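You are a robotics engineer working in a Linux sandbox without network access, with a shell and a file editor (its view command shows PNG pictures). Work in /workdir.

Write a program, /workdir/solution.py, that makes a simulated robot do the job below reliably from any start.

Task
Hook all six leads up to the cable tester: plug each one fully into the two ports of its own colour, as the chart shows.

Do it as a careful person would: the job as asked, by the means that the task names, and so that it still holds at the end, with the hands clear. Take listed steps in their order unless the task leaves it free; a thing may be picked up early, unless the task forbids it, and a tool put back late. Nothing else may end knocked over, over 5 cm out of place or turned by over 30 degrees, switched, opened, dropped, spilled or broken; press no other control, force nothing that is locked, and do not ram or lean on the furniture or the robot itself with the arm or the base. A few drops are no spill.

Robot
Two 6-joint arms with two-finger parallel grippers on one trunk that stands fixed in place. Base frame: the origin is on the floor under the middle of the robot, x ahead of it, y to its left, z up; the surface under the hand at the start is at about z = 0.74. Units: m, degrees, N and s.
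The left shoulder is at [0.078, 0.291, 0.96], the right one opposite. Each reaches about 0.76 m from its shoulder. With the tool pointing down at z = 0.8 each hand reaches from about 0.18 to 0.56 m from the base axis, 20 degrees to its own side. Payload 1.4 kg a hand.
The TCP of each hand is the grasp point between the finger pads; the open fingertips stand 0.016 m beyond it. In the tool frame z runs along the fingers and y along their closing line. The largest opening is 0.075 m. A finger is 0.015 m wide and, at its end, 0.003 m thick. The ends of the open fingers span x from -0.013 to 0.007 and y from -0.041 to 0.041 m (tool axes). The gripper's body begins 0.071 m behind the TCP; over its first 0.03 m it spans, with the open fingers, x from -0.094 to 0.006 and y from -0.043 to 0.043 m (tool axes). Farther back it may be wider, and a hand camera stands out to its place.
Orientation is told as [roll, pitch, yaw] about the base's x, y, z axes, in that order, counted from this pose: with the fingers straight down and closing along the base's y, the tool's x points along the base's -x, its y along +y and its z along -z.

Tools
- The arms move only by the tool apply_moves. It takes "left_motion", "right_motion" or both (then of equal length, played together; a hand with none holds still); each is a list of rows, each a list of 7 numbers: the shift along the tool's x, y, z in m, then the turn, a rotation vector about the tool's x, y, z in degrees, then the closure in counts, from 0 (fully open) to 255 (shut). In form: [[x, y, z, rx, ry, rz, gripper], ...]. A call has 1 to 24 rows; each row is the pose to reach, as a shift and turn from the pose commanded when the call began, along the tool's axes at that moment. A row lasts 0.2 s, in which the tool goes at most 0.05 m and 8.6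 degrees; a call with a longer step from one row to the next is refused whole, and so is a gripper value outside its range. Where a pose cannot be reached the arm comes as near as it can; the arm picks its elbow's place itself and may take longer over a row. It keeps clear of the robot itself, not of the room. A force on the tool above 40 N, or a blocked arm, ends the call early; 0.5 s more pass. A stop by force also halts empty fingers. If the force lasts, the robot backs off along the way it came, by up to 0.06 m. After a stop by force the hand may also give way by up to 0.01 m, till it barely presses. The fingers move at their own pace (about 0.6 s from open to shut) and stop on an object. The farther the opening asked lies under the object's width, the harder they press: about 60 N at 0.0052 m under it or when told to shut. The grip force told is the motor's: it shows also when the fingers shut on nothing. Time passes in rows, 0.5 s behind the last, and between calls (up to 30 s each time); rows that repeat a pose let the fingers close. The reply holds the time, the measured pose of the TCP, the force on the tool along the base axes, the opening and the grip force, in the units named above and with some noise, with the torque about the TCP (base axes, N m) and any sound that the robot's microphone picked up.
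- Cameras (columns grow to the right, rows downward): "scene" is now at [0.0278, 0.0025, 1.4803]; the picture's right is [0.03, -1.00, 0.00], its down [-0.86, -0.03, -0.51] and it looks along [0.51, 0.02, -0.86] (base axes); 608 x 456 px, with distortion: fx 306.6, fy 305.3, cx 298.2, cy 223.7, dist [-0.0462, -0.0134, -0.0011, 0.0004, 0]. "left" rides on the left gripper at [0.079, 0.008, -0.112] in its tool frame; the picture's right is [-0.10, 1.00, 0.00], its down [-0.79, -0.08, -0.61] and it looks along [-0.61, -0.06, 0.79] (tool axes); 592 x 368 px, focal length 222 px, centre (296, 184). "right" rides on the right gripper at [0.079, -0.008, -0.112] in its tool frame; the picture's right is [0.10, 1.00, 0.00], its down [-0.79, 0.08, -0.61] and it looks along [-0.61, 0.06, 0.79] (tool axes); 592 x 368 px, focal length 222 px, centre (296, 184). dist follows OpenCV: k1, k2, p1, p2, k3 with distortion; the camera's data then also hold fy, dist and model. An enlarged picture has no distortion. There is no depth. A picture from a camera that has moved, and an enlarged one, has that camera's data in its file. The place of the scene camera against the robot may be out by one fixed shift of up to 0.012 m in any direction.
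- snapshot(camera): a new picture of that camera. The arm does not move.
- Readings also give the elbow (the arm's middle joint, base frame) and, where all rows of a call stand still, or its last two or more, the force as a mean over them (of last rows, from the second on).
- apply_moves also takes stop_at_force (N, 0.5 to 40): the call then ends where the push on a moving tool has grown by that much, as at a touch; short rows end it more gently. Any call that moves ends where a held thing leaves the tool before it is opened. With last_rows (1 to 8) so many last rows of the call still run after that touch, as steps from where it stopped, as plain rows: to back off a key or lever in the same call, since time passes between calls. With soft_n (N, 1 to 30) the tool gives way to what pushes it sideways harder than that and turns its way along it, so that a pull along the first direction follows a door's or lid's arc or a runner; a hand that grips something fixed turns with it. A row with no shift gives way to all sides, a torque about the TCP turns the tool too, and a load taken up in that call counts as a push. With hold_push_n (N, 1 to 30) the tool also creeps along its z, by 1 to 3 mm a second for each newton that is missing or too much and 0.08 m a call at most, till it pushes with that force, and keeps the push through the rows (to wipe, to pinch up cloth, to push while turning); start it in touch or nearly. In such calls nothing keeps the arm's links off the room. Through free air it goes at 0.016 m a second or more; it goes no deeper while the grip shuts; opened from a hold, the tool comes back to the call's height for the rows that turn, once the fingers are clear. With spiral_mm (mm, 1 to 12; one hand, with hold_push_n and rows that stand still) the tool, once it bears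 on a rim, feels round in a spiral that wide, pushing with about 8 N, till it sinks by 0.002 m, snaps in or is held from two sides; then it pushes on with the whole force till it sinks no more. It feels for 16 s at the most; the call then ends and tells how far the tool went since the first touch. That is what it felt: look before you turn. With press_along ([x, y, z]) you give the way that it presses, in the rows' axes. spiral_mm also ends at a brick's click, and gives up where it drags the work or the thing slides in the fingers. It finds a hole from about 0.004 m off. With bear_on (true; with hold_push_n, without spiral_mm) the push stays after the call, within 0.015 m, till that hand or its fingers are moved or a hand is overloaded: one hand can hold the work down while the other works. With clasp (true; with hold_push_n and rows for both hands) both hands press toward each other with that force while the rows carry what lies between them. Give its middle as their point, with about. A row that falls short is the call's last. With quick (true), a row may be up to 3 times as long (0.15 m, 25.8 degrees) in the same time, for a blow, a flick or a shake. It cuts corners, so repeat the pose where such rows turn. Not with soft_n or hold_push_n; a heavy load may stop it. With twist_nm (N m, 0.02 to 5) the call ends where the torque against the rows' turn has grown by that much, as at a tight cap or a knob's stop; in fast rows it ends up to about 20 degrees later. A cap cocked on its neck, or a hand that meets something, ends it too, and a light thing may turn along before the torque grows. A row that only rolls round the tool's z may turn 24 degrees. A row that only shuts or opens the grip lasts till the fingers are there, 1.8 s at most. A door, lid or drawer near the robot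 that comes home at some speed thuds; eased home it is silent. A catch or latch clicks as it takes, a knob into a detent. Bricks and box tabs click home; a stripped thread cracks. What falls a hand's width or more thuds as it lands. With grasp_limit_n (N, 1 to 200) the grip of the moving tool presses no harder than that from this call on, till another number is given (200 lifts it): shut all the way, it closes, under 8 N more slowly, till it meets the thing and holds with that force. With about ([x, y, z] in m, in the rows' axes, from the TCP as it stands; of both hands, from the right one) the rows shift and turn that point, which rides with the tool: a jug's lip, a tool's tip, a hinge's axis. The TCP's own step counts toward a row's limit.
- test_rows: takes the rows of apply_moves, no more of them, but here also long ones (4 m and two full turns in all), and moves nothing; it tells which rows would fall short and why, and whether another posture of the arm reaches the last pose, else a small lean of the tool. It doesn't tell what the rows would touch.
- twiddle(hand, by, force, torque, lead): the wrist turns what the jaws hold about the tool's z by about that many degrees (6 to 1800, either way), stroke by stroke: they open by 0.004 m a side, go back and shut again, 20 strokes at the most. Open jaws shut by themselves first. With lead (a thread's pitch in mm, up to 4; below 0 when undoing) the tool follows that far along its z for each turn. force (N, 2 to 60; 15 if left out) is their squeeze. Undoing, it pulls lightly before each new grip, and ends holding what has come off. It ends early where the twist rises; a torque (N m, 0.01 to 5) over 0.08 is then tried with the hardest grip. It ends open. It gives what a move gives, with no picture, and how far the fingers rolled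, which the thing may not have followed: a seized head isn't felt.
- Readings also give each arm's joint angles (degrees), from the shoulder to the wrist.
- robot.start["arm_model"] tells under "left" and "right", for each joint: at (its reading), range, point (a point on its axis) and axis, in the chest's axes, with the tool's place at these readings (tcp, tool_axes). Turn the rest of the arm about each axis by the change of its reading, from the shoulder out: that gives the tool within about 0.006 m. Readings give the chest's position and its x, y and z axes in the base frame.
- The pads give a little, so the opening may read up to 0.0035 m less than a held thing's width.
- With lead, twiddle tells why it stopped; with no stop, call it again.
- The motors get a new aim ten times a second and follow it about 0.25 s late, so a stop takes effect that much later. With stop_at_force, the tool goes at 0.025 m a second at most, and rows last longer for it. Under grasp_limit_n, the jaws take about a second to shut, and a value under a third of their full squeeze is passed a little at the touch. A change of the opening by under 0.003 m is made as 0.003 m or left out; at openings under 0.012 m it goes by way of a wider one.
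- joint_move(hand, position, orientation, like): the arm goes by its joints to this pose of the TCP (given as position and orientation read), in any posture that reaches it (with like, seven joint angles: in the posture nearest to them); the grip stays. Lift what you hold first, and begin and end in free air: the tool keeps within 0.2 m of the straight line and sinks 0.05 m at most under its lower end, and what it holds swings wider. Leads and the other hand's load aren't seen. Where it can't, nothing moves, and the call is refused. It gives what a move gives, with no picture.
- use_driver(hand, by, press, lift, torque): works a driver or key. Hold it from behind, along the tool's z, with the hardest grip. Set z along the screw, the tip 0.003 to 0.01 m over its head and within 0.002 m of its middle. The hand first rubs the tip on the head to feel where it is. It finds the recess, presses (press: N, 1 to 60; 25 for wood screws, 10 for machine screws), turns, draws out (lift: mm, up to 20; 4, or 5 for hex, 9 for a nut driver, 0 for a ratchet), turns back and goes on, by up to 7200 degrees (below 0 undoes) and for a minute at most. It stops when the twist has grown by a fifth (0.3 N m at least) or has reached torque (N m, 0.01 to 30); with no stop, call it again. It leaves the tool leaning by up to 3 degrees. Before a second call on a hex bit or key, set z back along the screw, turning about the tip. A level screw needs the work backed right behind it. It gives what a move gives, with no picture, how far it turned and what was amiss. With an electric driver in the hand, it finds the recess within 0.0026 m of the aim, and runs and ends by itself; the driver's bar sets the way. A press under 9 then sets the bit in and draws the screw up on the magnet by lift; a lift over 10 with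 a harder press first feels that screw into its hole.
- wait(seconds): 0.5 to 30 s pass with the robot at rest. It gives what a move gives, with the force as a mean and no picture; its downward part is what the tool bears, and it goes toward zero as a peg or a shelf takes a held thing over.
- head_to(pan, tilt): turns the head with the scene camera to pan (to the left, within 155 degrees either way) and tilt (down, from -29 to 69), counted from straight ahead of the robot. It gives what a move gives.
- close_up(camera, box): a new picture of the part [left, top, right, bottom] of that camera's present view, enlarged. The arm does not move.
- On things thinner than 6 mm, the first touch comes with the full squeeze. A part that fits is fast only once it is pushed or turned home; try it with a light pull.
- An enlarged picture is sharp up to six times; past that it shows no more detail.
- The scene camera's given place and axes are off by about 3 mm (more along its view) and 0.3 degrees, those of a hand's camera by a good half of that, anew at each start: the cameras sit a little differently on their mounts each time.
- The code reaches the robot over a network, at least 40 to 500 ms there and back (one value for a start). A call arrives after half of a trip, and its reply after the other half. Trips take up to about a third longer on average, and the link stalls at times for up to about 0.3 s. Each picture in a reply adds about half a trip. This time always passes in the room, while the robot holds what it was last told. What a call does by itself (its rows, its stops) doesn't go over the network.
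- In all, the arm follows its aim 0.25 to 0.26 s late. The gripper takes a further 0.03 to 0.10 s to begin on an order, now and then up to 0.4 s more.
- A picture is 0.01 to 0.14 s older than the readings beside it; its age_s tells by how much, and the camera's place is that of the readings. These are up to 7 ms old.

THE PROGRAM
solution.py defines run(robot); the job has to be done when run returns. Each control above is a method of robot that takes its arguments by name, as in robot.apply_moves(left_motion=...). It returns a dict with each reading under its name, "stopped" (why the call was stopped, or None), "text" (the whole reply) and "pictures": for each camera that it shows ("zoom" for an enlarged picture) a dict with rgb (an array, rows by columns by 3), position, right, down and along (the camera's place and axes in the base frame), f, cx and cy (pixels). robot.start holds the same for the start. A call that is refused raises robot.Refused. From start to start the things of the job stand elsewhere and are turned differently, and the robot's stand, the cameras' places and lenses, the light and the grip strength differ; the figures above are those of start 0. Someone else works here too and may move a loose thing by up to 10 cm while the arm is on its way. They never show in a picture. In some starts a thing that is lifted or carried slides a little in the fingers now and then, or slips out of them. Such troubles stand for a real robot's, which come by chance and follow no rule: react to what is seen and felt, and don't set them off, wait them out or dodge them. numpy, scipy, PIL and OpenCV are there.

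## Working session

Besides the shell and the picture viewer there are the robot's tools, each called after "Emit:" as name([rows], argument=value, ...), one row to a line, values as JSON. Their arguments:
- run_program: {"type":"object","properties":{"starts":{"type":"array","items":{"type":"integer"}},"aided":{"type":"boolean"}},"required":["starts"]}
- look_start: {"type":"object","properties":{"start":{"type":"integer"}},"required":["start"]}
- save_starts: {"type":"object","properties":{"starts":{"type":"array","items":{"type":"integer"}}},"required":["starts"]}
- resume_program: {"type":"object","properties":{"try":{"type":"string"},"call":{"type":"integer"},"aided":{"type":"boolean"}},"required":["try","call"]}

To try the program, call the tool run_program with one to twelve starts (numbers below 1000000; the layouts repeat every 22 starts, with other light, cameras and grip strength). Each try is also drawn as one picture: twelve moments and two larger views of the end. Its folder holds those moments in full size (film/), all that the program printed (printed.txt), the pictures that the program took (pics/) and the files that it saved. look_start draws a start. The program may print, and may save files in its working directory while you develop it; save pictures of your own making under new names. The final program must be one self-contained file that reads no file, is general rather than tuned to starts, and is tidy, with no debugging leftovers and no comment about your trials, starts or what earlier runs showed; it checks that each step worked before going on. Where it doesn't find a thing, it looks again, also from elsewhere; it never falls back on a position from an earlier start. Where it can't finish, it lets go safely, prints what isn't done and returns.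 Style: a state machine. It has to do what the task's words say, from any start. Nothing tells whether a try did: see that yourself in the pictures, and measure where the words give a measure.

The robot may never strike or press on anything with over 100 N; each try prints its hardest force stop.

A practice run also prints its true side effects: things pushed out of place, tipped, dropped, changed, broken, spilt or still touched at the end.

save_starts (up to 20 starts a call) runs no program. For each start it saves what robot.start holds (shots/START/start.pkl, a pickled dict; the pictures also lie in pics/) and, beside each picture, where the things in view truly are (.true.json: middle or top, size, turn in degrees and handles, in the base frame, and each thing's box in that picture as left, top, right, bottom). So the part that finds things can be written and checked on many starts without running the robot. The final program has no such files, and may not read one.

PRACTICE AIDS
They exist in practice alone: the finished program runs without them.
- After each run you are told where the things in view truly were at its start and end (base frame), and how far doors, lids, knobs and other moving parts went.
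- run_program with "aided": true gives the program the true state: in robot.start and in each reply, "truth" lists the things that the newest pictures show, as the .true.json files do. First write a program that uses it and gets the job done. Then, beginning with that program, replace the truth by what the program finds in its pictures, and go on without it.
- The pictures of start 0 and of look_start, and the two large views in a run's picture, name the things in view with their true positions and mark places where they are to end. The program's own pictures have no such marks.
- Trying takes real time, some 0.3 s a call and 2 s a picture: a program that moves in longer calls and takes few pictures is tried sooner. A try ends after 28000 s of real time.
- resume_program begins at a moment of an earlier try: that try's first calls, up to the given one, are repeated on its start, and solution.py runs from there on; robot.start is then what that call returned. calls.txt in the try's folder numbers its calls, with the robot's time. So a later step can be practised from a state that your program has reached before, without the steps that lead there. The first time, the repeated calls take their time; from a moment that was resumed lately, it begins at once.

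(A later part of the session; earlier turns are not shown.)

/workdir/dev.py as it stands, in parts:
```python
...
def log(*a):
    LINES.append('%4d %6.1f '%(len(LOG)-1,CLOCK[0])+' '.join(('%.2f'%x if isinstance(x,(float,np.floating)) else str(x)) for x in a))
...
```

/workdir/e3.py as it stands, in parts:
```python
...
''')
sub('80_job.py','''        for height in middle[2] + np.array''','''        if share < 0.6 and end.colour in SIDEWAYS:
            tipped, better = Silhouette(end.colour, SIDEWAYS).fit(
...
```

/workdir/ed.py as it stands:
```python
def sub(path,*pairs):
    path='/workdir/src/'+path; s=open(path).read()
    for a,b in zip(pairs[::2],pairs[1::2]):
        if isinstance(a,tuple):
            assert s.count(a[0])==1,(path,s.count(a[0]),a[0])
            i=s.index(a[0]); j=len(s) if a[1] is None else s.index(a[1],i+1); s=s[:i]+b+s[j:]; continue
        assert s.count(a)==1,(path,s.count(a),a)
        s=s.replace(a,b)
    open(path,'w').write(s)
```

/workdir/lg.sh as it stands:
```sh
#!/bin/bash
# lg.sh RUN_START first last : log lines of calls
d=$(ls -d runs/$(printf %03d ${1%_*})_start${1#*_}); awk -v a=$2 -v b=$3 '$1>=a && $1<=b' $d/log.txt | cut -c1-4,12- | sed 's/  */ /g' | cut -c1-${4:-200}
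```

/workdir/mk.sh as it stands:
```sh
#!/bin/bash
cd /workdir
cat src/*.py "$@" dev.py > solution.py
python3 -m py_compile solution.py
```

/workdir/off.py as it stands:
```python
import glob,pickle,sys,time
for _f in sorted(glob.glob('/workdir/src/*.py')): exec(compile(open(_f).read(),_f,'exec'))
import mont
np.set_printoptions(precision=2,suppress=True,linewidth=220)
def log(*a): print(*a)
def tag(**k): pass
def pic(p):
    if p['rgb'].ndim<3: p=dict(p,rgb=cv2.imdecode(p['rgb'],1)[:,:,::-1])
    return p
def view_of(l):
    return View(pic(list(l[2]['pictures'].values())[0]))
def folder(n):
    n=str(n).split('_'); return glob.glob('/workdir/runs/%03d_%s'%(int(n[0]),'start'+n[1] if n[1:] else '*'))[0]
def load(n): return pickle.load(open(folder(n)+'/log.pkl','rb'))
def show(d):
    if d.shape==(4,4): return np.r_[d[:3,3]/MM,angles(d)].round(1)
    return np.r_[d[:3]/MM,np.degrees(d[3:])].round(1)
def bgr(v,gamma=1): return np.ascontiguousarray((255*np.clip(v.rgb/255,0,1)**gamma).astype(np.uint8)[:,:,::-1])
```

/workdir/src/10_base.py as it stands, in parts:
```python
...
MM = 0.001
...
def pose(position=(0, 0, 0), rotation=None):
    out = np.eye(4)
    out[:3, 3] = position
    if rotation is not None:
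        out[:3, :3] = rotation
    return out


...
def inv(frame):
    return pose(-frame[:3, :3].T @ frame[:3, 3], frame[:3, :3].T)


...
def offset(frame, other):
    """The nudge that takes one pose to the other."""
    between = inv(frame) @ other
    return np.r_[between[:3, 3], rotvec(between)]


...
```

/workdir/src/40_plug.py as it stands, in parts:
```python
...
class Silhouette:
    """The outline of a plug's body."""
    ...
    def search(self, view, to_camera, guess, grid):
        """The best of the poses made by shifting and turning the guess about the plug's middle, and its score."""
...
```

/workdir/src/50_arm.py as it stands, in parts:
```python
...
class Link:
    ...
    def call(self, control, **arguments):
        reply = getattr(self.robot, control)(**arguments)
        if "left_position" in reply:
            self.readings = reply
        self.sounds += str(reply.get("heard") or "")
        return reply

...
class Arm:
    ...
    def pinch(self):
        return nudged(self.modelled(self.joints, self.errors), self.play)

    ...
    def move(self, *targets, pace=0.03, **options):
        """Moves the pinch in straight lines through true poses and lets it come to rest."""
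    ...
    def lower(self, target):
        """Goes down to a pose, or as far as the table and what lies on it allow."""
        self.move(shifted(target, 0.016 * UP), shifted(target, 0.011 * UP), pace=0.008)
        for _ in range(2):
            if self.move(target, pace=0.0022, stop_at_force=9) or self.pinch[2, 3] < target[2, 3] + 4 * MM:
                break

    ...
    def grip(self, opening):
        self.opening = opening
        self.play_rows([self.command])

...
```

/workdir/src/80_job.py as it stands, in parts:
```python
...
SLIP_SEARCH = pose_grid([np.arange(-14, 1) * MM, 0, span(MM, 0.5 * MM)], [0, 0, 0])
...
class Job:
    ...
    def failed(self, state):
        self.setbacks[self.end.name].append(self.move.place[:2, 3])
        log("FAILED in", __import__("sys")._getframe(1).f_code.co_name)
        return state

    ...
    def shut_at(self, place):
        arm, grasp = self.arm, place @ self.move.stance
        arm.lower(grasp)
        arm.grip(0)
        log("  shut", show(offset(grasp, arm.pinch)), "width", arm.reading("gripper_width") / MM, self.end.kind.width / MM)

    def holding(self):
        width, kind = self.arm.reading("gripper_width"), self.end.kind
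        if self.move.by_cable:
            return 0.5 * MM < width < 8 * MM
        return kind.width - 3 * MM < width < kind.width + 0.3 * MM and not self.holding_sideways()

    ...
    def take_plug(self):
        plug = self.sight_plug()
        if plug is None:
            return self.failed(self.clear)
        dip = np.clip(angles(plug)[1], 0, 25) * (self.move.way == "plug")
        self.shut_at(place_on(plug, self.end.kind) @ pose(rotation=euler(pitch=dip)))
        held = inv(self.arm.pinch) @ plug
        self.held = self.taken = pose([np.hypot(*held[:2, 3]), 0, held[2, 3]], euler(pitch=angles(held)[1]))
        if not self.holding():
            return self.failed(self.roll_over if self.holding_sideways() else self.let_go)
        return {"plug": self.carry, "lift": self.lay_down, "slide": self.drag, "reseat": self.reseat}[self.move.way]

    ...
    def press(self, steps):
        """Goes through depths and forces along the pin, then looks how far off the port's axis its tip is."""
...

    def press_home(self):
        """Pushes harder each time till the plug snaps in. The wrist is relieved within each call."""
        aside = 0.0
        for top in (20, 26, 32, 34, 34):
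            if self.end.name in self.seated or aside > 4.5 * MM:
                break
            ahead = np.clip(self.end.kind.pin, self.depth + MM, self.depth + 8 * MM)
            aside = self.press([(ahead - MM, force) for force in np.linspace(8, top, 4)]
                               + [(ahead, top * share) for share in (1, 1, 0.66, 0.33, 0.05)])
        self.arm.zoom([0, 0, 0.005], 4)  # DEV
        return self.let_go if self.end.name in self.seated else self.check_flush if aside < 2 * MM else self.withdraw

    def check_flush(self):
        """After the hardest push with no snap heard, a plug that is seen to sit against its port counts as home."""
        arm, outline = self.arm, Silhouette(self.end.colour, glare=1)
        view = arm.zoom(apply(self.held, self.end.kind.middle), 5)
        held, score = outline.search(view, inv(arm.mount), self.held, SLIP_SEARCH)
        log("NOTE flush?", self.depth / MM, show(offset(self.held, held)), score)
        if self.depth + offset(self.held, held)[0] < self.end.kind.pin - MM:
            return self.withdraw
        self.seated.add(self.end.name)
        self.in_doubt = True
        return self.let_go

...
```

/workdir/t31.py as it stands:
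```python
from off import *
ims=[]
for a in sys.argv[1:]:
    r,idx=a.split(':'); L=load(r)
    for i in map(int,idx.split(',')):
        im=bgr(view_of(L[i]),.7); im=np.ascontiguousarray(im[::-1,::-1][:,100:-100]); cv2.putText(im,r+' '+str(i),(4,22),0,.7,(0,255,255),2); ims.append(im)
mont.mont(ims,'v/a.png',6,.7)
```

View /workdir/v/a.png

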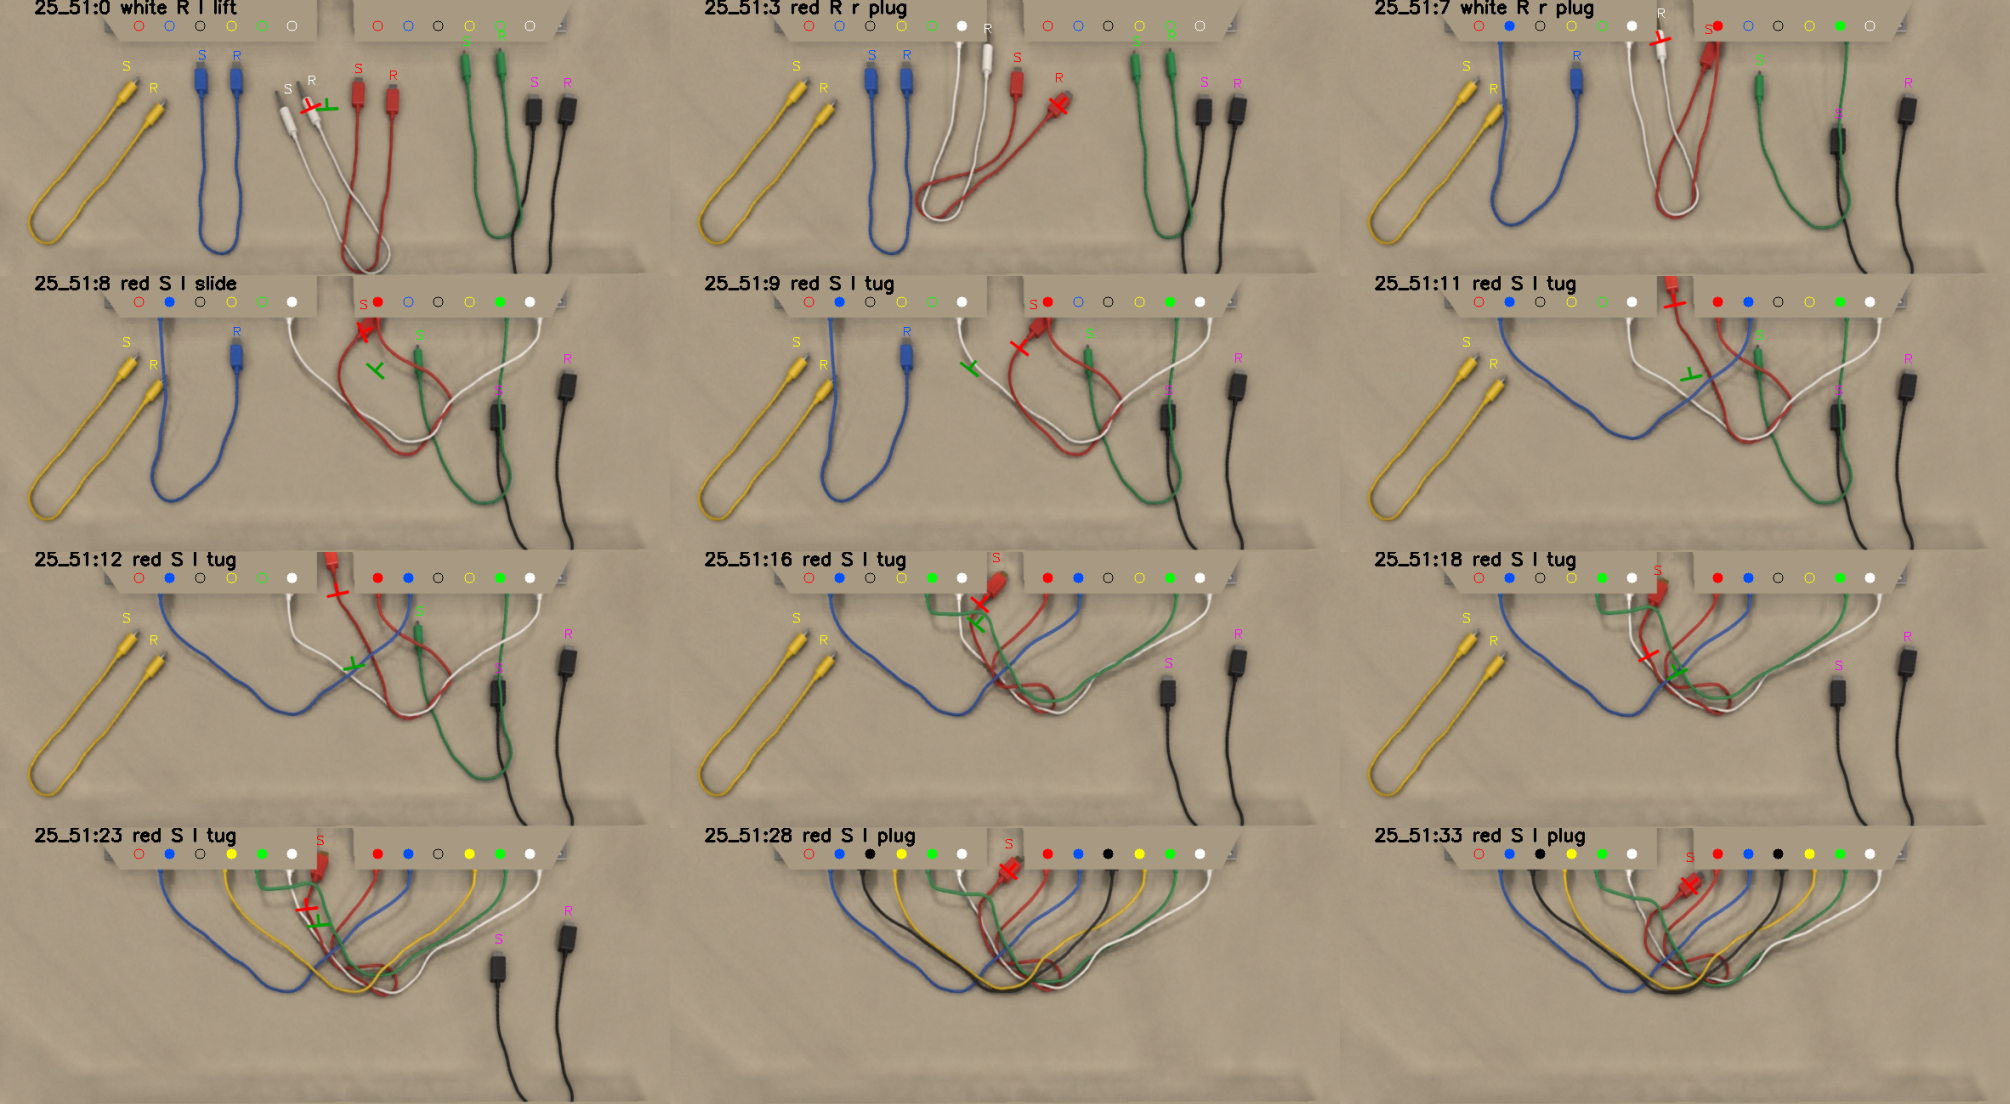

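```bash
cd /workdir && rm v/a.png; python3 t31.py 25_51:325,340,356,424,727 25_53:309 21_22:314 21_29:376; grep -h -A8 -E "TUG|PEEL" runs/025_*/log.txt runs/021_*/log.txt | grep shut | sed 's/.*width //' | awk '{print $1}' | sort -n | tr '\n' ' '
```

```text
0.00 0.00 0.00 0.00 0.00 0.00 0.00 0.00 0.00 0.00 0.40 0.70 0.70 0.80 0.80 0.90 1.20 1.20 1.20 1.20 1.20 1.30 1.30 1.40 1.50 1.50 1.60 1.60 1.60 1.60 1.60 1.70 1.70 1.80 1.80 1.80 1.80 1.90 1.90 1.90 1.90 1.90 1.90 2.00 2.00 2.00 2.00 2.00 2.00 2.00 2.00 2.00 2.10 2.20 2.20 2.20 2.20 2.20 2.20 2.30 2.30 3.50 3.50 4.80 10.10 10.40 10.50 10.60 10.90 11.00 11.00 11.20 11.20 11.20 11.30 11.30 11.30 11.40 11.50 11.50 11.90 12.20 12.30 12.40 12.40 12.80 12.90 15.10 15.10 15.20 15.20 15.20 17.00 17.00 17.00 17.00 17.10 17.20 17.20 19.90 20.00 20.00 20.00 20.10 
```

View /workdir/v/a.png

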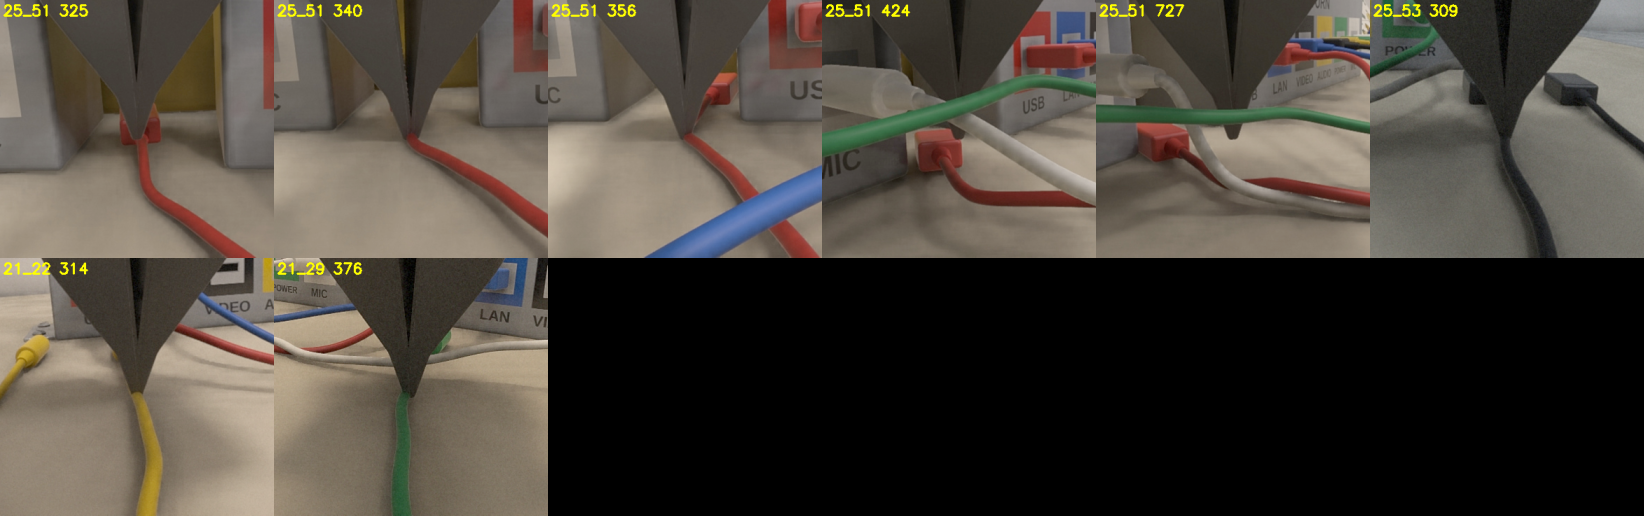

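```bash
cd /workdir && cat > t32.py <<'E'
import re,glob,collections,numpy as np,sys
R=collections.defaultdict(list)
for f in sorted(sum((glob.glob('runs/%s_*/log.txt'%r) for r in sys.argv[1:]),[])):
    for b in open(f).read().split('=====')[1:]:
        h=b.split('\n')[0]
        g=re.search(r'gauge \[\s*(\S+)\s+(\S+)\s+(\S+)',b); s=re.search(r'shut \[\s*(\S+)\s+(\S+)\s+(\S+)',b)
        if 'PLUG' in h and g:
            yaw=abs(float(re.findall(r'\[([^\]]*)\]',h)[1].split()[1])); R[yaw].append((float(g[1]),float(s[1]),float(s[2])))
for y,v in sorted(R.items()):
    v=np.array(v); print(y,len(v),v.mean(0).round(1),np.percentile(v[:,0],[0,5,50,95,100]).round(1), v.tolist() if len(v)<16 else '')
E
python3 t32.py 021 025; ./lg.sh 25_53 379 392 200 | grep -v ranks
```

```text
0.0 213 [18.   0.4 -0.1] [10.3 14.4 18.4 20.4 21.8] 
12.0 10 [18.9 -0.2 -1.6] [16.8 17.2 18.6 20.4 20.9] [[18.5, -1.0, -3.3], [19.8, -0.8, 0.2], [18.7, -0.4, 0.6], [19.8, 0.1, -6.9], [19.9, -1.1, 0.8], [20.9, -0.2, -0.9], [16.8, 2.6, 0.2], [17.8, -0.1, -1.0], [18.5, -0.3, -4.4], [18.4, -1.2, -1.6]]
24.0 21 [18.   1.9  0.1] [ 9.2 10.7 18.4 22.4 26.6] 
32.0 5 [18.8  0.4 -0.8] [16.  16.2 19.5 20.8 20.9] [[16.0, -0.4, -0.9], [20.9, 2.1, -2.5], [19.5, 0.3, 1.1], [17.2, -0.4, -2.2], [20.5, 0.2, 0.6]]
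40.0 1 [21.9  1.9 -3.1] [21.9 21.9 21.9 21.9 21.9] [[21.9, 1.9, -3.1]]
 379 ===== 13 yellow RETURN right PLUG [-141. 99.6 -33. ] [-0. 0.] 
 385 sight [ 1.9 0.2 -1.4 0.1 3.1 -0.4] 0.88
 388 shut [ 5. 3.5 -0.8 0.3 -0.2 -0.6] width 10.90 12.00
 389 >> ["right hand out of reach, approached as far as the arm can: row 2 (row 2: the arm can't take that pose from this posture; short by 0.01 m and 0.0 degrees)"]
 389 FAILED in carry
 389 put back [-65. 0. 2.5 0. 0. -28.9]
```

```bash
cd /workdir && python3 - <<'E'
from ed import sub
sub('80_job.py','''        arm.lower(grasp)
        arm.grip(0)
''','''        arm.lower(grasp)
        ahead, _, above = offset(grasp, arm.pinch)[:3]
        if ahead > 3 * MM and above < 4 * MM and self.move.way == "plug":
            arm.move(grasp @ pose([-ahead, 0, max(above, 0)]), pace=0.004)
        arm.grip(0)
''','''        if not self.holding():
            return self.failed(self.let_go)
        return self.peel''','''        # A cable that is nipped at the very fingertips shows no width, yet can be drawn along the table.
        if not (self.holding() or self.move.way == "tug" and self.arm.pinch[2, 3] < 2 * MM):
            return self.failed(self.let_go)
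        return self.peel''',
('''    def press_home(self):''','''    def check_flush'''),'''    def push(self, top):
        """One firm push. The wrist is relieved again within the call."""
        ahead = np.clip(self.end.kind.pin, self.depth + MM, self.depth + 8 * MM)
        return self.press([(ahead - MM, force) for force in np.linspace(8, top, 4)]
                          + [(ahead, top * share) for share in (1, 1, 0.66, 0.33, 0.05)])

    def press_home(self):
        """Pushes harder each time till the plug snaps in, then once more to have it fully home."""
        aside = 0.0
        for top in (20, 26, 32, 34, 34):
            if self.end.name in self.seated or aside > 4.5 * MM:
                break
            aside = self.push(top)
        if self.end.name not in self.seated:
            return self.check_flush if aside < 2 * MM else self.withdraw
        self.push(15)
        return self.let_go

''')
E
./mk.sh; cat > t33.py <<'E'
from off import *
import re
# slip search on the logged pictures of plugs pressed home
for r in ('21_24','21_28','25_44'):
    L=load(r); o=[]
    for i,l in enumerate(L):
        if 'fit' in l[3]: t=l[3]
        elif l[0]=='close_up' and l[1]['camera']!='scene' and 140<l[1]['box'][2]-l[1]['box'][0]<156:
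            H,s=Silhouette(t['colour'],glare=1).search(view_of(l),inv(t['mount']),t['fit'],SLIP_SEARCH); o.append('%d %s %.0f %.2f'%(i,t['colour'][:3],offset(t['fit'],H)[0]/MM,s))
    print(r,'; '.join(o))
E
python3 t33.py
```

```text
21_24 50 whi -1 0.69; 99 red -2 0.57; 126 blu -2 0.63; 162 gre 0 0.53; 192 red -2 0.54; 234 whi 0 0.69; 303 whi 0 0.75; 331 blu -1 0.55; 402 gre -1 0.43; 449 yel -2 0.56; 477 yel -1 0.58; 528 bla -2 0.41; 562 bla -1 0.35
21_28 52 whi -2 0.61; 103 red 0 0.11; 135 gre -13 0.53; 165 blu -1 0.62; 260 blu -2 0.60; 302 gre -0 0.52; 428 red 0 0.65; 548 whi -1 0.37; 576 blu -2 0.57; 592 blu -2 0.49; 608 blu -2 0.55; 624 blu -1 0.52; 678 bla -2 0.13; 708 bla -1 0.41; 738 blu -4 0.59; 754 blu 0 0.50; 770 blu -1 0.50; 786 blu -3 0.51; 842 yel -6 0.52; 870 yel -0 0.54; 900 blu -1 0.55; 914 blu -3 0.47; 928 blu -2 0.46; 946 blu -4 0.90
25_44 56 whi -2 0.73; 86 red -1 0.55; 114 blu -3 0.63; 163 gre -1 0.50; 193 red 0 0.58; 227 whi 0 0.74; 257 blu -2 0.62; 358 gre 0 0.60; 452 bla -1 0.31; 496 bla 0 0.38; 545 yel 0 0.46; 575 yel -1 0.47
```

Emit:
run_program(starts=[11,12,13,14,15,16,17,18,19,20,21], aided=false)

```text
start 11: the program ran to its end; ended at 668 s after 571 calls; force stops 0; side effects: none; picture: runs/026_start11/film.png
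truly, at the start (base frame, m): white lead middle [0.336, 0.065, 0.742]; white plug middle [0.495, 0.057, 0.747], turned -102.0 degrees; white plug middle [0.484, 0.006, 0.747], turned -102.0 degrees; yellow lead middle [0.291, 0.333, 0.743]; yellow plug middle [0.439, 0.324, 0.746], turned -105.0 degrees; yellow plug middle [0.426, 0.276, 0.747], turned -105.0 degrees; green lead middle [0.29, -0.193, 0.742]; green plug middle [0.43, -0.154, 0.746], turned -84.0 degrees; green plug middle [0.435, -0.205, 0.746], turned -84.0 degrees; blue lead middle [0.325, 0.292, 0.744]; blue plug middle [0.468, 0.224, 0.747], turned -124.0 degrees; blue plug middle [0.416, 0.194, 0.747], turned -114.0 degrees; red lead middle [0.366, -0.081, 0.742]; red plug middle [0.512, -0.067, 0.746], turned -95.0 degrees; red plug middle [0.508, -0.119, 0.746], turned -95.0 degrees; black lead middle [0.392, -0.428, 0.742]
truly, at the end (base frame, m): white lead middle [0.447, -0.081, 0.76]; white plug middle [0.547, 0.062, 0.782], turned -90.0 degrees; white plug middle [0.547, -0.287, 0.782], turned -91.0 degrees; yellow lead middle [0.433, -0.015, 0.764]; yellow plug middle [0.542, 0.152, 0.782], turned -90.0 degrees; yellow plug middle [0.542, -0.198, 0.782], turned -90.0 degrees; green lead middle [0.433, -0.067, 0.757]; green plug middle [0.54, 0.107, 0.782], turned -89.0 degrees; green plug middle [0.54, -0.243, 0.782], turned -90.0 degrees; blue lead middle [0.434, 0.068, 0.759]; blue plug middle [0.542, 0.242, 0.782], turned -90.0 degrees; blue plug middle [0.541, -0.107, 0.782], turned -90.0 degrees; red lead middle [0.447, 0.08, 0.761]; red plug middle [0.538, 0.287, 0.782], turned -89.0 degrees; red plug middle [0.538, -0.063, 0.781], turned -90.0 degrees; black lead middle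 [0.427, 0.018, 0.764]
All six leads are hooked up.
real 1108 cpu 41

start 12: the program ran to its end; ended at 840 s after 691 calls; force stops 0; side effects: none; picture: runs/026_start12/film.png
truly, at the start (base frame, m): white lead middle [0.319, -0.032, 0.746]; white plug middle [0.454, 0.067, 0.747], turned -60.0 degrees; white plug middle [0.462, 0.01, 0.747], turned -62.0 degrees; yellow lead middle [0.357, 0.208, 0.742]; yellow plug middle [0.467, 0.306, 0.746], turned -62.0 degrees; yellow plug middle [0.495, 0.261, 0.746], turned -60.0 degrees; green lead middle [0.327, -0.083, 0.745]; green plug middle [0.463, -0.134, 0.746], turned -118.0 degrees; green plug middle [0.438, -0.178, 0.746], turned -120.0 degrees; blue lead middle [0.315, 0.24, 0.744]; blue plug middle [0.458, 0.211, 0.747], turned -105.0 degrees; blue plug middle [0.444, 0.167, 0.748], turned -114.0 degrees; red lead middle [0.359, -0.057, 0.744]; red plug middle [0.504, -0.031, 0.746], turned -87.0 degrees; red plug middle [0.502, -0.083, 0.746], turned -90.0 degrees; black lead middle [0.336, -0.289, 0.742]
truly, at the end (base frame, m): white lead middle [0.473, -0.093, 0.773]; white plug middle [0.547, 0.062, 0.782], turned -90.0 degrees; white plug middle [0.547, -0.287, 0.782], turned -91.0 degrees; yellow lead middle [0.432, -0.016, 0.761]; yellow plug middle [0.542, 0.152, 0.782], turned -90.0 degrees; yellow plug middle [0.542, -0.198, 0.782], turned -90.0 degrees; green lead middle [0.464, -0.064, 0.766]; green plug middle [0.54, 0.107, 0.782], turned -90.0 degrees; green plug middle [0.54, -0.243, 0.782], turned -91.0 degrees; blue lead middle [0.444, 0.069, 0.767]; blue plug middle [0.541, 0.242, 0.782], turned -89.0 degrees; blue plug middle [0.541, -0.108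, 0.782], turned -90.0 degrees; red lead middle [0.456, 0.089, 0.786]; red plug middle [0.538, 0.286, 0.782], turned -86.0 degrees; red plug middle [0.538, -0.062, 0.782], turned -93.0 degrees; black lead middle [0.428, 0.023, 0.761]
All six leads are hooked up.
real 1632 cpu 58

start 13: the program ran to its end; ended at 637 s after 477 calls; force stops 0; side effects: none; picture: runs/026_start13/film.png
truly, at the start (base frame, m): white lead middle [0.32, -0.1, 0.744]; white plug middle [0.475, -0.075, 0.747], turned -84.0 degrees; white plug middle [0.477, -0.117, 0.747], turned -91.0 degrees; yellow lead middle [0.362, 0.268, 0.742]; yellow plug middle [0.496, 0.205, 0.746], turned -125.0 degrees; yellow plug middle [0.465, 0.163, 0.746], turned -125.0 degrees; green lead middle [0.313, -0.327, 0.743]; green plug middle [0.45, -0.291, 0.746], turned -86.0 degrees; green plug middle [0.461, -0.339, 0.746], turned -93.0 degrees; blue lead middle [0.358, -0.023, 0.742]; blue plug middle [0.495, 0.032, 0.747], turned -78.0 degrees; blue plug middle [0.505, -0.019, 0.747], turned -78.0 degrees; red lead middle [0.321, -0.136, 0.743]; red plug middle [0.457, -0.177, 0.746], turned -114.0 degrees; red plug middle [0.447, -0.215, 0.746], turned -111.0 degrees; black lead middle [0.274, -0.379, 0.743]
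truly, at the end (base frame, m): white lead middle [0.426, -0.252, 0.758]; white plug middle [0.547, -0.088, 0.782], turned -90.0 degrees; white plug middle [0.547, -0.437, 0.782], turned -90.0 degrees; yellow lead middle [0.431, -0.171, 0.762]; yellow plug middle [0.542, 0.002, 0.782], turned -90.0 degrees; yellow plug middle [0.542, -0.347, 0.782], turned -91.0 degrees; green lead middle [0.432, -0.217, 0.76]; green plug middle [0.54, -0.043, 0.783], turned -90.0 degrees; green plug middle [0.54, -0.392, 0.782], turned -90.0 degrees; blue lead middle [0.433, -0.081, 0.761]; blue plug middle [0.541, 0.092, 0.782], turned -90.0 degrees; blue plug middle [0.541, -0.257, 0.782], turned -90.0 degrees; red lead middle [0.431, -0.038, 0.758]; red plug middle [0.538, 0.137, 0.782], turned -90.0 degrees; red plug middle [0.538, -0.212, 0.782], turned -90.0 degrees; black lead middle [0.428, -0.127, 0.762]
All six leads are hooked up.
real 915 cpu 37

start 14: the program ran to its end; ended at 892 s after 702 calls; force stops 0; side effects: none; picture: runs/026_start14/film.png
truly, at the start (base frame, m): white lead middle [0.335, 0.111, 0.743]; white plug middle [0.488, 0.128, 0.747], turned -86.0 degrees; white plug middle [0.495, 0.077, 0.747], turned -95.0 degrees; yellow lead middle [0.344, 0.332, 0.742]; yellow plug middle [0.479, 0.392, 0.746], turned -76.0 degrees; yellow plug middle [0.492, 0.341, 0.746], turned -76.0 degrees; green lead middle [0.282, -0.151, 0.742]; green plug middle [0.411, -0.082, 0.746], turned -72.0 degrees; green plug middle [0.426, -0.131, 0.746], turned -72.0 degrees; blue lead middle [0.355, 0.171, 0.743]; blue plug middle [0.495, 0.225, 0.747], turned -80.0 degrees; blue plug middle [0.499, 0.173, 0.747], turned -76.0 degrees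; red lead middle [0.336, -0.042, 0.742]; red plug middle [0.474, -0.01, 0.746], turned -78.0 degrees; red plug middle [0.484, -0.061, 0.746], turned -78.0 degrees; black lead middle [0.307, -0.323, 0.742]
truly, at the end (base frame, m): white lead middle [0.429, -0.053, 0.756]; white plug middle [0.547, 0.112, 0.782], turned -90.0 degrees; white plug middle [0.547, -0.238, 0.782], turned -90.0 degrees; yellow lead middle [0.432, 0.029, 0.762]; yellow plug middle [0.542, 0.202, 0.782], turned -90.0 degrees; yellow plug middle [0.542, -0.148, 0.782], turned -90.0 degrees; green lead middle [0.432, -0.018, 0.759]; green plug middle [0.54, 0.157, 0.782], turned -90.0 degrees; green plug middle [0.539, -0.192, 0.781], turned -91.0 degrees; blue lead middle [0.437, 0.12, 0.758]; blue plug middle [0.542, 0.292, 0.782], turned -89.0 degrees; blue plug middle [0.541, -0.057, 0.782], turned -91.0 degrees; red lead middle [0.445, 0.144, 0.76]; red plug middle [0.539, 0.337, 0.782], turned -90.0 degrees; red plug middle [0.538, -0.012, 0.782], turned -90.0 degrees; black lead middle [0.427, 0.073, 0.761]
All six leads are hooked up.
real 1401 cpu 65

start 15: the program ran to its end; ended at 670 s after 502 calls; force stops 0; side effects: none; picture: runs/026_start15/film.png
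truly, at the start (base frame, m): white lead middle [0.362, -0.083, 0.742]; white plug middle [0.516, -0.04, 0.747], turned -82.0 degrees; white plug middle [0.519, -0.091, 0.747], turned -83.0 degrees; yellow lead middle [0.274, 0.14, 0.742]; yellow plug middle [0.413, 0.192, 0.746], turned -80.0 degrees; yellow plug middle [0.422, 0.14, 0.746], turned -80.0 degrees; green lead middle [0.321, -0.225, 0.743]; green plug middle [0.467, -0.225, 0.746], turned -98.0 degrees; green plug middle [0.457, -0.277, 0.746], turned -104.0 degrees; blue lead middle [0.279, 0.003, 0.742]; blue plug middle [0.41, 0.07, 0.747], turned -73.0 degrees; blue plug middle [0.425, 0.02, 0.747], turned -73.0 degrees; red lead middle [0.36, -0.164, 0.743]; red plug middle [0.505, -0.136, 0.746], turned -92.0 degrees; red plug middle [0.502, -0.188, 0.746], turned -91.0 degrees; black lead middle [0.299, -0.341, 0.742]
truly, at the end (base frame, m): white lead middle [0.429, -0.202, 0.759]; white plug middle [0.547, -0.038, 0.782], turned -90.0 degrees; white plug middle [0.547, -0.388, 0.782], turned -90.0 degrees; yellow lead middle [0.433, -0.115, 0.763]; yellow plug middle [0.542, 0.052, 0.782], turned -90.0 degrees; yellow plug middle [0.542, -0.298, 0.782], turned -90.0 degrees; green lead middle [0.433, -0.173, 0.759]; green plug middle [0.54, 0.007, 0.782], turned -90.0 degrees; green plug middle [0.54, -0.343, 0.782], turned -90.0 degrees; blue lead middle [0.434, -0.028, 0.759]; blue plug middle [0.541, 0.142, 0.782], turned -89.0 degrees; blue plug middle [0.541, -0.207, 0.782], turned -91.0 degrees; red lead middle [0.433, -0.002, 0.759]; red plug middle [0.538, 0.187, 0.782], turned -89.0 degrees; red plug middle [0.538, -0.163, 0.782], turned -90.0 degrees; black lead middle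 [0.427, -0.085, 0.763]
All six leads are hooked up.
real 1018 cpu 36

start 16: the program ran to its end; ended at 1144 s after 704 calls; force stops 0; side effects: none; picture: runs/026_start16/film.png
truly, at the start (base frame, m): white lead middle [0.305, 0.084, 0.742]; white plug middle [0.464, 0.077, 0.747], turned -102.0 degrees; white plug middle [0.453, 0.026, 0.747], turned -102.0 degrees; yellow lead middle [0.293, 0.327, 0.742]; yellow plug middle [0.44, 0.315, 0.746], turned -105.0 degrees; yellow plug middle [0.427, 0.264, 0.746], turned -105.0 degrees; green lead middle [0.323, -0.083, 0.744]; green plug middle [0.451, -0.15, 0.746], turned -125.0 degrees; green plug middle [0.421, -0.191, 0.746], turned -130.0 degrees; blue lead middle [0.345, 0.237, 0.742]; blue plug middle [0.491, 0.221, 0.747], turned -106.0 degrees; blue plug middle [0.476, 0.171, 0.747], turned -106.0 degrees; red lead middle [0.317, -0.095, 0.744]; red plug middle [0.458, -0.05, 0.746], turned -84.0 degrees; red plug middle [0.461, -0.1, 0.747], turned -87.0 degrees; black lead middle [0.33, -0.256, 0.742]
truly, at the end (base frame, m): white lead middle [0.427, -0.112, 0.757]; white plug middle [0.547, 0.062, 0.782], turned -90.0 degrees; white plug middle [0.547, -0.288, 0.782], turned -90.0 degrees; yellow lead middle [0.46, -0.028, 0.776]; yellow plug middle [0.542, 0.152, 0.782], turned -89.0 degrees; yellow plug middle [0.542, -0.198, 0.782], turned -91.0 degrees; green lead middle [0.433, -0.069, 0.761]; green plug middle [0.54, 0.107, 0.782], turned -89.0 degrees; green plug middle [0.539, -0.242, 0.782], turned -91.0 degrees; blue lead middle [0.435, 0.065, 0.764]; blue plug middle [0.541, 0.242, 0.782], turned -89.0 degrees; blue plug middle [0.541, -0.107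, 0.782], turned -90.0 degrees; red lead middle [0.431, 0.109, 0.756]; red plug middle [0.538, 0.287, 0.782], turned -88.0 degrees; red plug middle [0.538, -0.063, 0.782], turned -90.0 degrees; black lead middle [0.427, 0.026, 0.762]
All six leads are hooked up.
real 1487 cpu 59

start 17: the program ran to its end; ended at 745 s after 492 calls; force stops 0; side effects: none; picture: runs/026_start17/film.png
truly, at the start (base frame, m): white lead middle [0.349, 0.147, 0.742]; white plug middle [0.489, 0.073, 0.747], turned -128.0 degrees; white plug middle [0.458, 0.032, 0.747], turned -128.0 degrees; yellow lead middle [0.352, 0.414, 0.742]; yellow plug middle [0.497, 0.38, 0.746], turned -113.0 degrees; yellow plug middle [0.476, 0.332, 0.746], turned -113.0 degrees; green lead middle [0.337, -0.143, 0.742]; green plug middle [0.477, -0.151, 0.746], turned -97.0 degrees; green plug middle [0.477, -0.198, 0.746], turned -104.0 degrees; blue lead middle [0.364, 0.256, 0.742]; blue plug middle [0.506, 0.214, 0.747], turned -117.0 degrees; blue plug middle [0.482, 0.168, 0.747], turned -117.0 degrees; red lead middle [0.321, -0.087, 0.744]; red plug middle [0.46, -0.04, 0.746], turned -82.0 degrees; red plug middle [0.468, -0.092, 0.746], turned -82.0 degrees; black lead middle [0.366, -0.324, 0.742]
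truly, at the end (base frame, m): white lead middle [0.427, -0.108, 0.758]; white plug middle [0.547, 0.062, 0.782], turned -90.0 degrees; white plug middle [0.547, -0.288, 0.782], turned -90.0 degrees; yellow lead middle [0.432, -0.015, 0.764]; yellow plug middle [0.542, 0.152, 0.782], turned -90.0 degrees; yellow plug middle [0.542, -0.197, 0.782], turned -91.0 degrees; green lead middle [0.433, -0.073, 0.761]; green plug middle [0.54, 0.107, 0.782], turned -89.0 degrees; green plug middle [0.539, -0.243, 0.782], turned -91.0 degrees; blue lead middle [0.435, 0.072, 0.76]; blue plug middle [0.541, 0.242, 0.782], turned -90.0 degrees; blue plug middle [0.541, -0.108, 0.782], turned -90.0 degrees; red lead middle [0.429, 0.108, 0.759]; red plug middle [0.538, 0.287, 0.782], turned -89.0 degrees; red plug middle [0.538, -0.063, 0.782], turned -90.0 degrees; black lead middle [0.427, 0.015, 0.763]
All six leads are hooked up.
real 966 cpu 36

start 18: the program ran to its end; ended at 665 s after 549 calls; force stops 0; side effects: none; picture: runs/026_start18/film.png
truly, at the start (base frame, m): white lead middle [0.326, 0.017, 0.742]; white plug middle [0.487, 0.056, 0.747], turned -82.0 degrees; white plug middle [0.478, 0.002, 0.747], turned -87.0 degrees; yellow lead middle [0.313, 0.326, 0.742]; yellow plug middle [0.46, 0.314, 0.746], turned -105.0 degrees; yellow plug middle [0.447, 0.264, 0.746], turned -105.0 degrees; green lead middle [0.352, -0.174, 0.742]; green plug middle [0.493, -0.138, 0.746], turned -86.0 degrees; green plug middle [0.497, -0.19, 0.746], turned -86.0 degrees; blue lead middle [0.362, 0.16, 0.742]; blue plug middle [0.505, 0.196, 0.747], turned -86.0 degrees; blue plug middle [0.509, 0.145, 0.747], turned -86.0 degrees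; red lead middle [0.356, -0.062, 0.742]; red plug middle [0.497, -0.041, 0.746], turned -81.0 degrees; red plug middle [0.502, -0.092, 0.746], turned -95.0 degrees; black lead middle [0.337, -0.335, 0.742]
truly, at the end (base frame, m): white lead middle [0.431, -0.1, 0.758]; white plug middle [0.547, 0.062, 0.782], turned -90.0 degrees; white plug middle [0.547, -0.288, 0.782], turned -90.0 degrees; yellow lead middle [0.433, -0.015, 0.763]; yellow plug middle [0.542, 0.152, 0.782], turned -90.0 degrees; yellow plug middle [0.542, -0.198, 0.782], turned -91.0 degrees; green lead middle [0.432, -0.072, 0.763]; green plug middle [0.54, 0.107, 0.782], turned -89.0 degrees; green plug middle [0.54, -0.243, 0.782], turned -90.0 degrees; blue lead middle [0.432, 0.069, 0.759]; blue plug middle [0.541, 0.242, 0.782], turned -89.0 degrees; blue plug middle [0.541, -0.107, 0.782], turned -92.0 degrees; red lead middle [0.437, 0.083, 0.761]; red plug middle [0.538, 0.286, 0.782], turned -86.0 degrees; red plug middle [0.538, -0.062, 0.781], turned -91.0 degrees; black lead middle [0.427, 0.015, 0.764]
All six leads are hooked up.
real 1005 cpu 37

start 19: the program ran to its end; ended at 648 s after 482 calls; force stops 0; side effects: none; picture: runs/026_start19/film.png
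truly, at the start (base frame, m): white lead middle [0.351, -0.024, 0.742]; white plug middle [0.479, 0.07, 0.747], turned -63.0 degrees; white plug middle [0.502, 0.023, 0.747], turned -63.0 degrees; yellow lead middle [0.282, 0.309, 0.742]; yellow plug middle [0.43, 0.31, 0.746], turned -100.0 degrees; yellow plug middle [0.421, 0.259, 0.746], turned -100.0 degrees; green lead middle [0.347, -0.173, 0.742]; green plug middle [0.496, -0.188, 0.746], turned -102.0 degrees; green plug middle [0.474, -0.236, 0.746], turned -104.0 degrees; blue lead middle [0.322, 0.137, 0.742]; blue plug middle [0.456, 0.199, 0.747], turned -75.0 degrees; blue plug middle [0.469, 0.149, 0.747], turned -75.0 degrees; red lead middle [0.371, -0.172, 0.745]; red plug middle [0.475, -0.066, 0.746], turned -52.0 degrees; red plug middle [0.494, -0.1, 0.746], turned -53.0 degrees; black lead middle [0.383, -0.408, 0.742]
truly, at the end (base frame, m): white lead middle [0.43, -0.102, 0.756]; white plug middle [0.547, 0.062, 0.782], turned -90.0 degrees; white plug middle [0.547, -0.288, 0.782], turned -90.0 degrees; yellow lead middle [0.433, -0.015, 0.763]; yellow plug middle [0.542, 0.152, 0.782], turned -90.0 degrees; yellow plug middle [0.542, -0.198, 0.782], turned -90.0 degrees; green lead middle [0.432, -0.071, 0.763]; green plug middle [0.54, 0.107, 0.782], turned -90.0 degrees; green plug middle [0.54, -0.243, 0.782], turned -90.0 degrees; blue lead middle [0.433, 0.068, 0.759]; blue plug middle [0.541, 0.242, 0.782], turned -89.0 degrees; blue plug middle [0.541, -0.107, 0.782], turned -90.0 degrees; red lead middle [0.433, 0.095, 0.76]; red plug middle [0.538, 0.287, 0.782], turned -89.0 degrees; red plug middle [0.538, -0.063, 0.782], turned -90.0 degrees; black lead middle [0.427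, 0.015, 0.764]
All six leads are hooked up.
real 928 cpu 33

start 20: the program ran to its end; ended at 882 s after 696 calls; force stops 1, the hardest at 45 N; side effects: none; picture: runs/026_start20/film.png
truly, at the start (base frame, m): white lead middle [0.304, 0.056, 0.742]; white plug middle [0.458, 0.094, 0.747], turned -86.0 degrees; white plug middle [0.462, 0.042, 0.747], turned -86.0 degrees; yellow lead middle [0.352, 0.33, 0.742]; yellow plug middle [0.5, 0.329, 0.746], turned -101.0 degrees; yellow plug middle [0.49, 0.278, 0.746], turned -101.0 degrees; green lead middle [0.353, -0.149, 0.742]; green plug middle [0.497, -0.171, 0.746], turned -109.0 degrees; green plug middle [0.48, -0.22, 0.746], turned -109.0 degrees; blue lead middle [0.312, 0.182, 0.742]; blue plug middle [0.454, 0.221, 0.747], turned -85.0 degrees; blue plug middle [0.458, 0.169, 0.747], turned -85.0 degrees; red lead middle [0.365, -0.068, 0.742]; red plug middle [0.511, -0.055, 0.746], turned -95.0 degrees; red plug middle [0.507, -0.107, 0.746], turned -95.0 degrees; black lead middle [0.311, -0.326, 0.742]
truly, at the end (base frame, m): white lead middle [0.447, -0.09, 0.761]; white plug middle [0.547, 0.062, 0.782], turned -90.0 degrees; white plug middle [0.547, -0.287, 0.782], turned -91.0 degrees; yellow lead middle [0.436, -0.027, 0.762]; yellow plug middle [0.542, 0.152, 0.782], turned -90.0 degrees; yellow plug middle [0.542, -0.198, 0.782], turned -91.0 degrees; green lead middle [0.434, -0.071, 0.758]; green plug middle [0.54, 0.107, 0.782], turned -90.0 degrees; green plug middle [0.54, -0.243, 0.782], turned -90.0 degrees; blue lead middle [0.433, 0.066, 0.758]; blue plug middle [0.541, 0.242, 0.782], turned -89.0 degrees; blue plug middle [0.541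, -0.107, 0.782], turned -91.0 degrees; red lead middle [0.468, 0.065, 0.767]; red plug middle [0.539, 0.287, 0.782], turned -90.0 degrees; red plug middle [0.537, -0.064, 0.781], turned -87.0 degrees; black lead middle [0.427, 0.022, 0.762]
All six leads are hooked up.
real 1433 cpu 52

start 21: the program ran to its end; ended at 743 s after 607 calls; force stops 0; side effects: none; picture: runs/026_start21/film.png
truly, at the start (base frame, m): white lead middle [0.291, -0.111, 0.742]; white plug middle [0.432, -0.037, 0.747], turned -72.0 degrees; white plug middle [0.448, -0.086, 0.747], turned -72.0 degrees; yellow lead middle [0.276, 0.17, 0.742]; yellow plug middle [0.392, 0.261, 0.746], turned -62.0 degrees; yellow plug middle [0.417, 0.215, 0.746], turned -62.0 degrees; green lead middle [0.294, -0.239, 0.743]; green plug middle [0.436, -0.278, 0.746], turned -111.0 degrees; green plug middle [0.411, -0.323, 0.746], turned -112.0 degrees; blue lead middle [0.286, 0.021, 0.742]; blue plug middle [0.411, 0.098, 0.747], turned -69.0 degrees; blue plug middle [0.43, 0.05, 0.747], turned -69.0 degrees; red lead middle [0.309, -0.215, 0.744]; red plug middle [0.453, -0.18, 0.746], turned -88.0 degrees; red plug middle [0.453, -0.232, 0.746], turned -88.0 degrees; black lead middle [0.282, -0.353, 0.742]
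truly, at the end (base frame, m): white lead middle [0.394, -0.19, 0.763]; white plug middle [0.497, -0.037, 0.782], turned -90.0 degrees; white plug middle [0.497, -0.387, 0.782], turned -91.0 degrees; yellow lead middle [0.381, -0.121, 0.763]; yellow plug middle [0.492, 0.052, 0.782], turned -89.0 degrees; yellow plug middle [0.492, -0.297, 0.782], turned -90.0 degrees; green lead middle [0.389, -0.147, 0.762]; green plug middle [0.49, -0.342, 0.782], turned 89.0 degrees; green plug middle [0.49, 0.008, 0.782], turned 90.0 degrees; blue lead middle [0.394, -0.057, 0.761]; blue plug middle [0.491, 0.142, 0.782], turned -88.0 degrees; blue plug middle [0.491, -0.208, 0.782], turned -89.0 degrees; red lead middle [0.394, -0.014, 0.758]; red plug middle [0.488, 0.187, 0.782], turned -89.0 degrees; red plug middle [0.488, -0.162, 0.782], turned -90.0 degrees; black lead middle [0.378, -0.078, 0.761]
All six leads are hooked up.
real 1251 cpu 48
```

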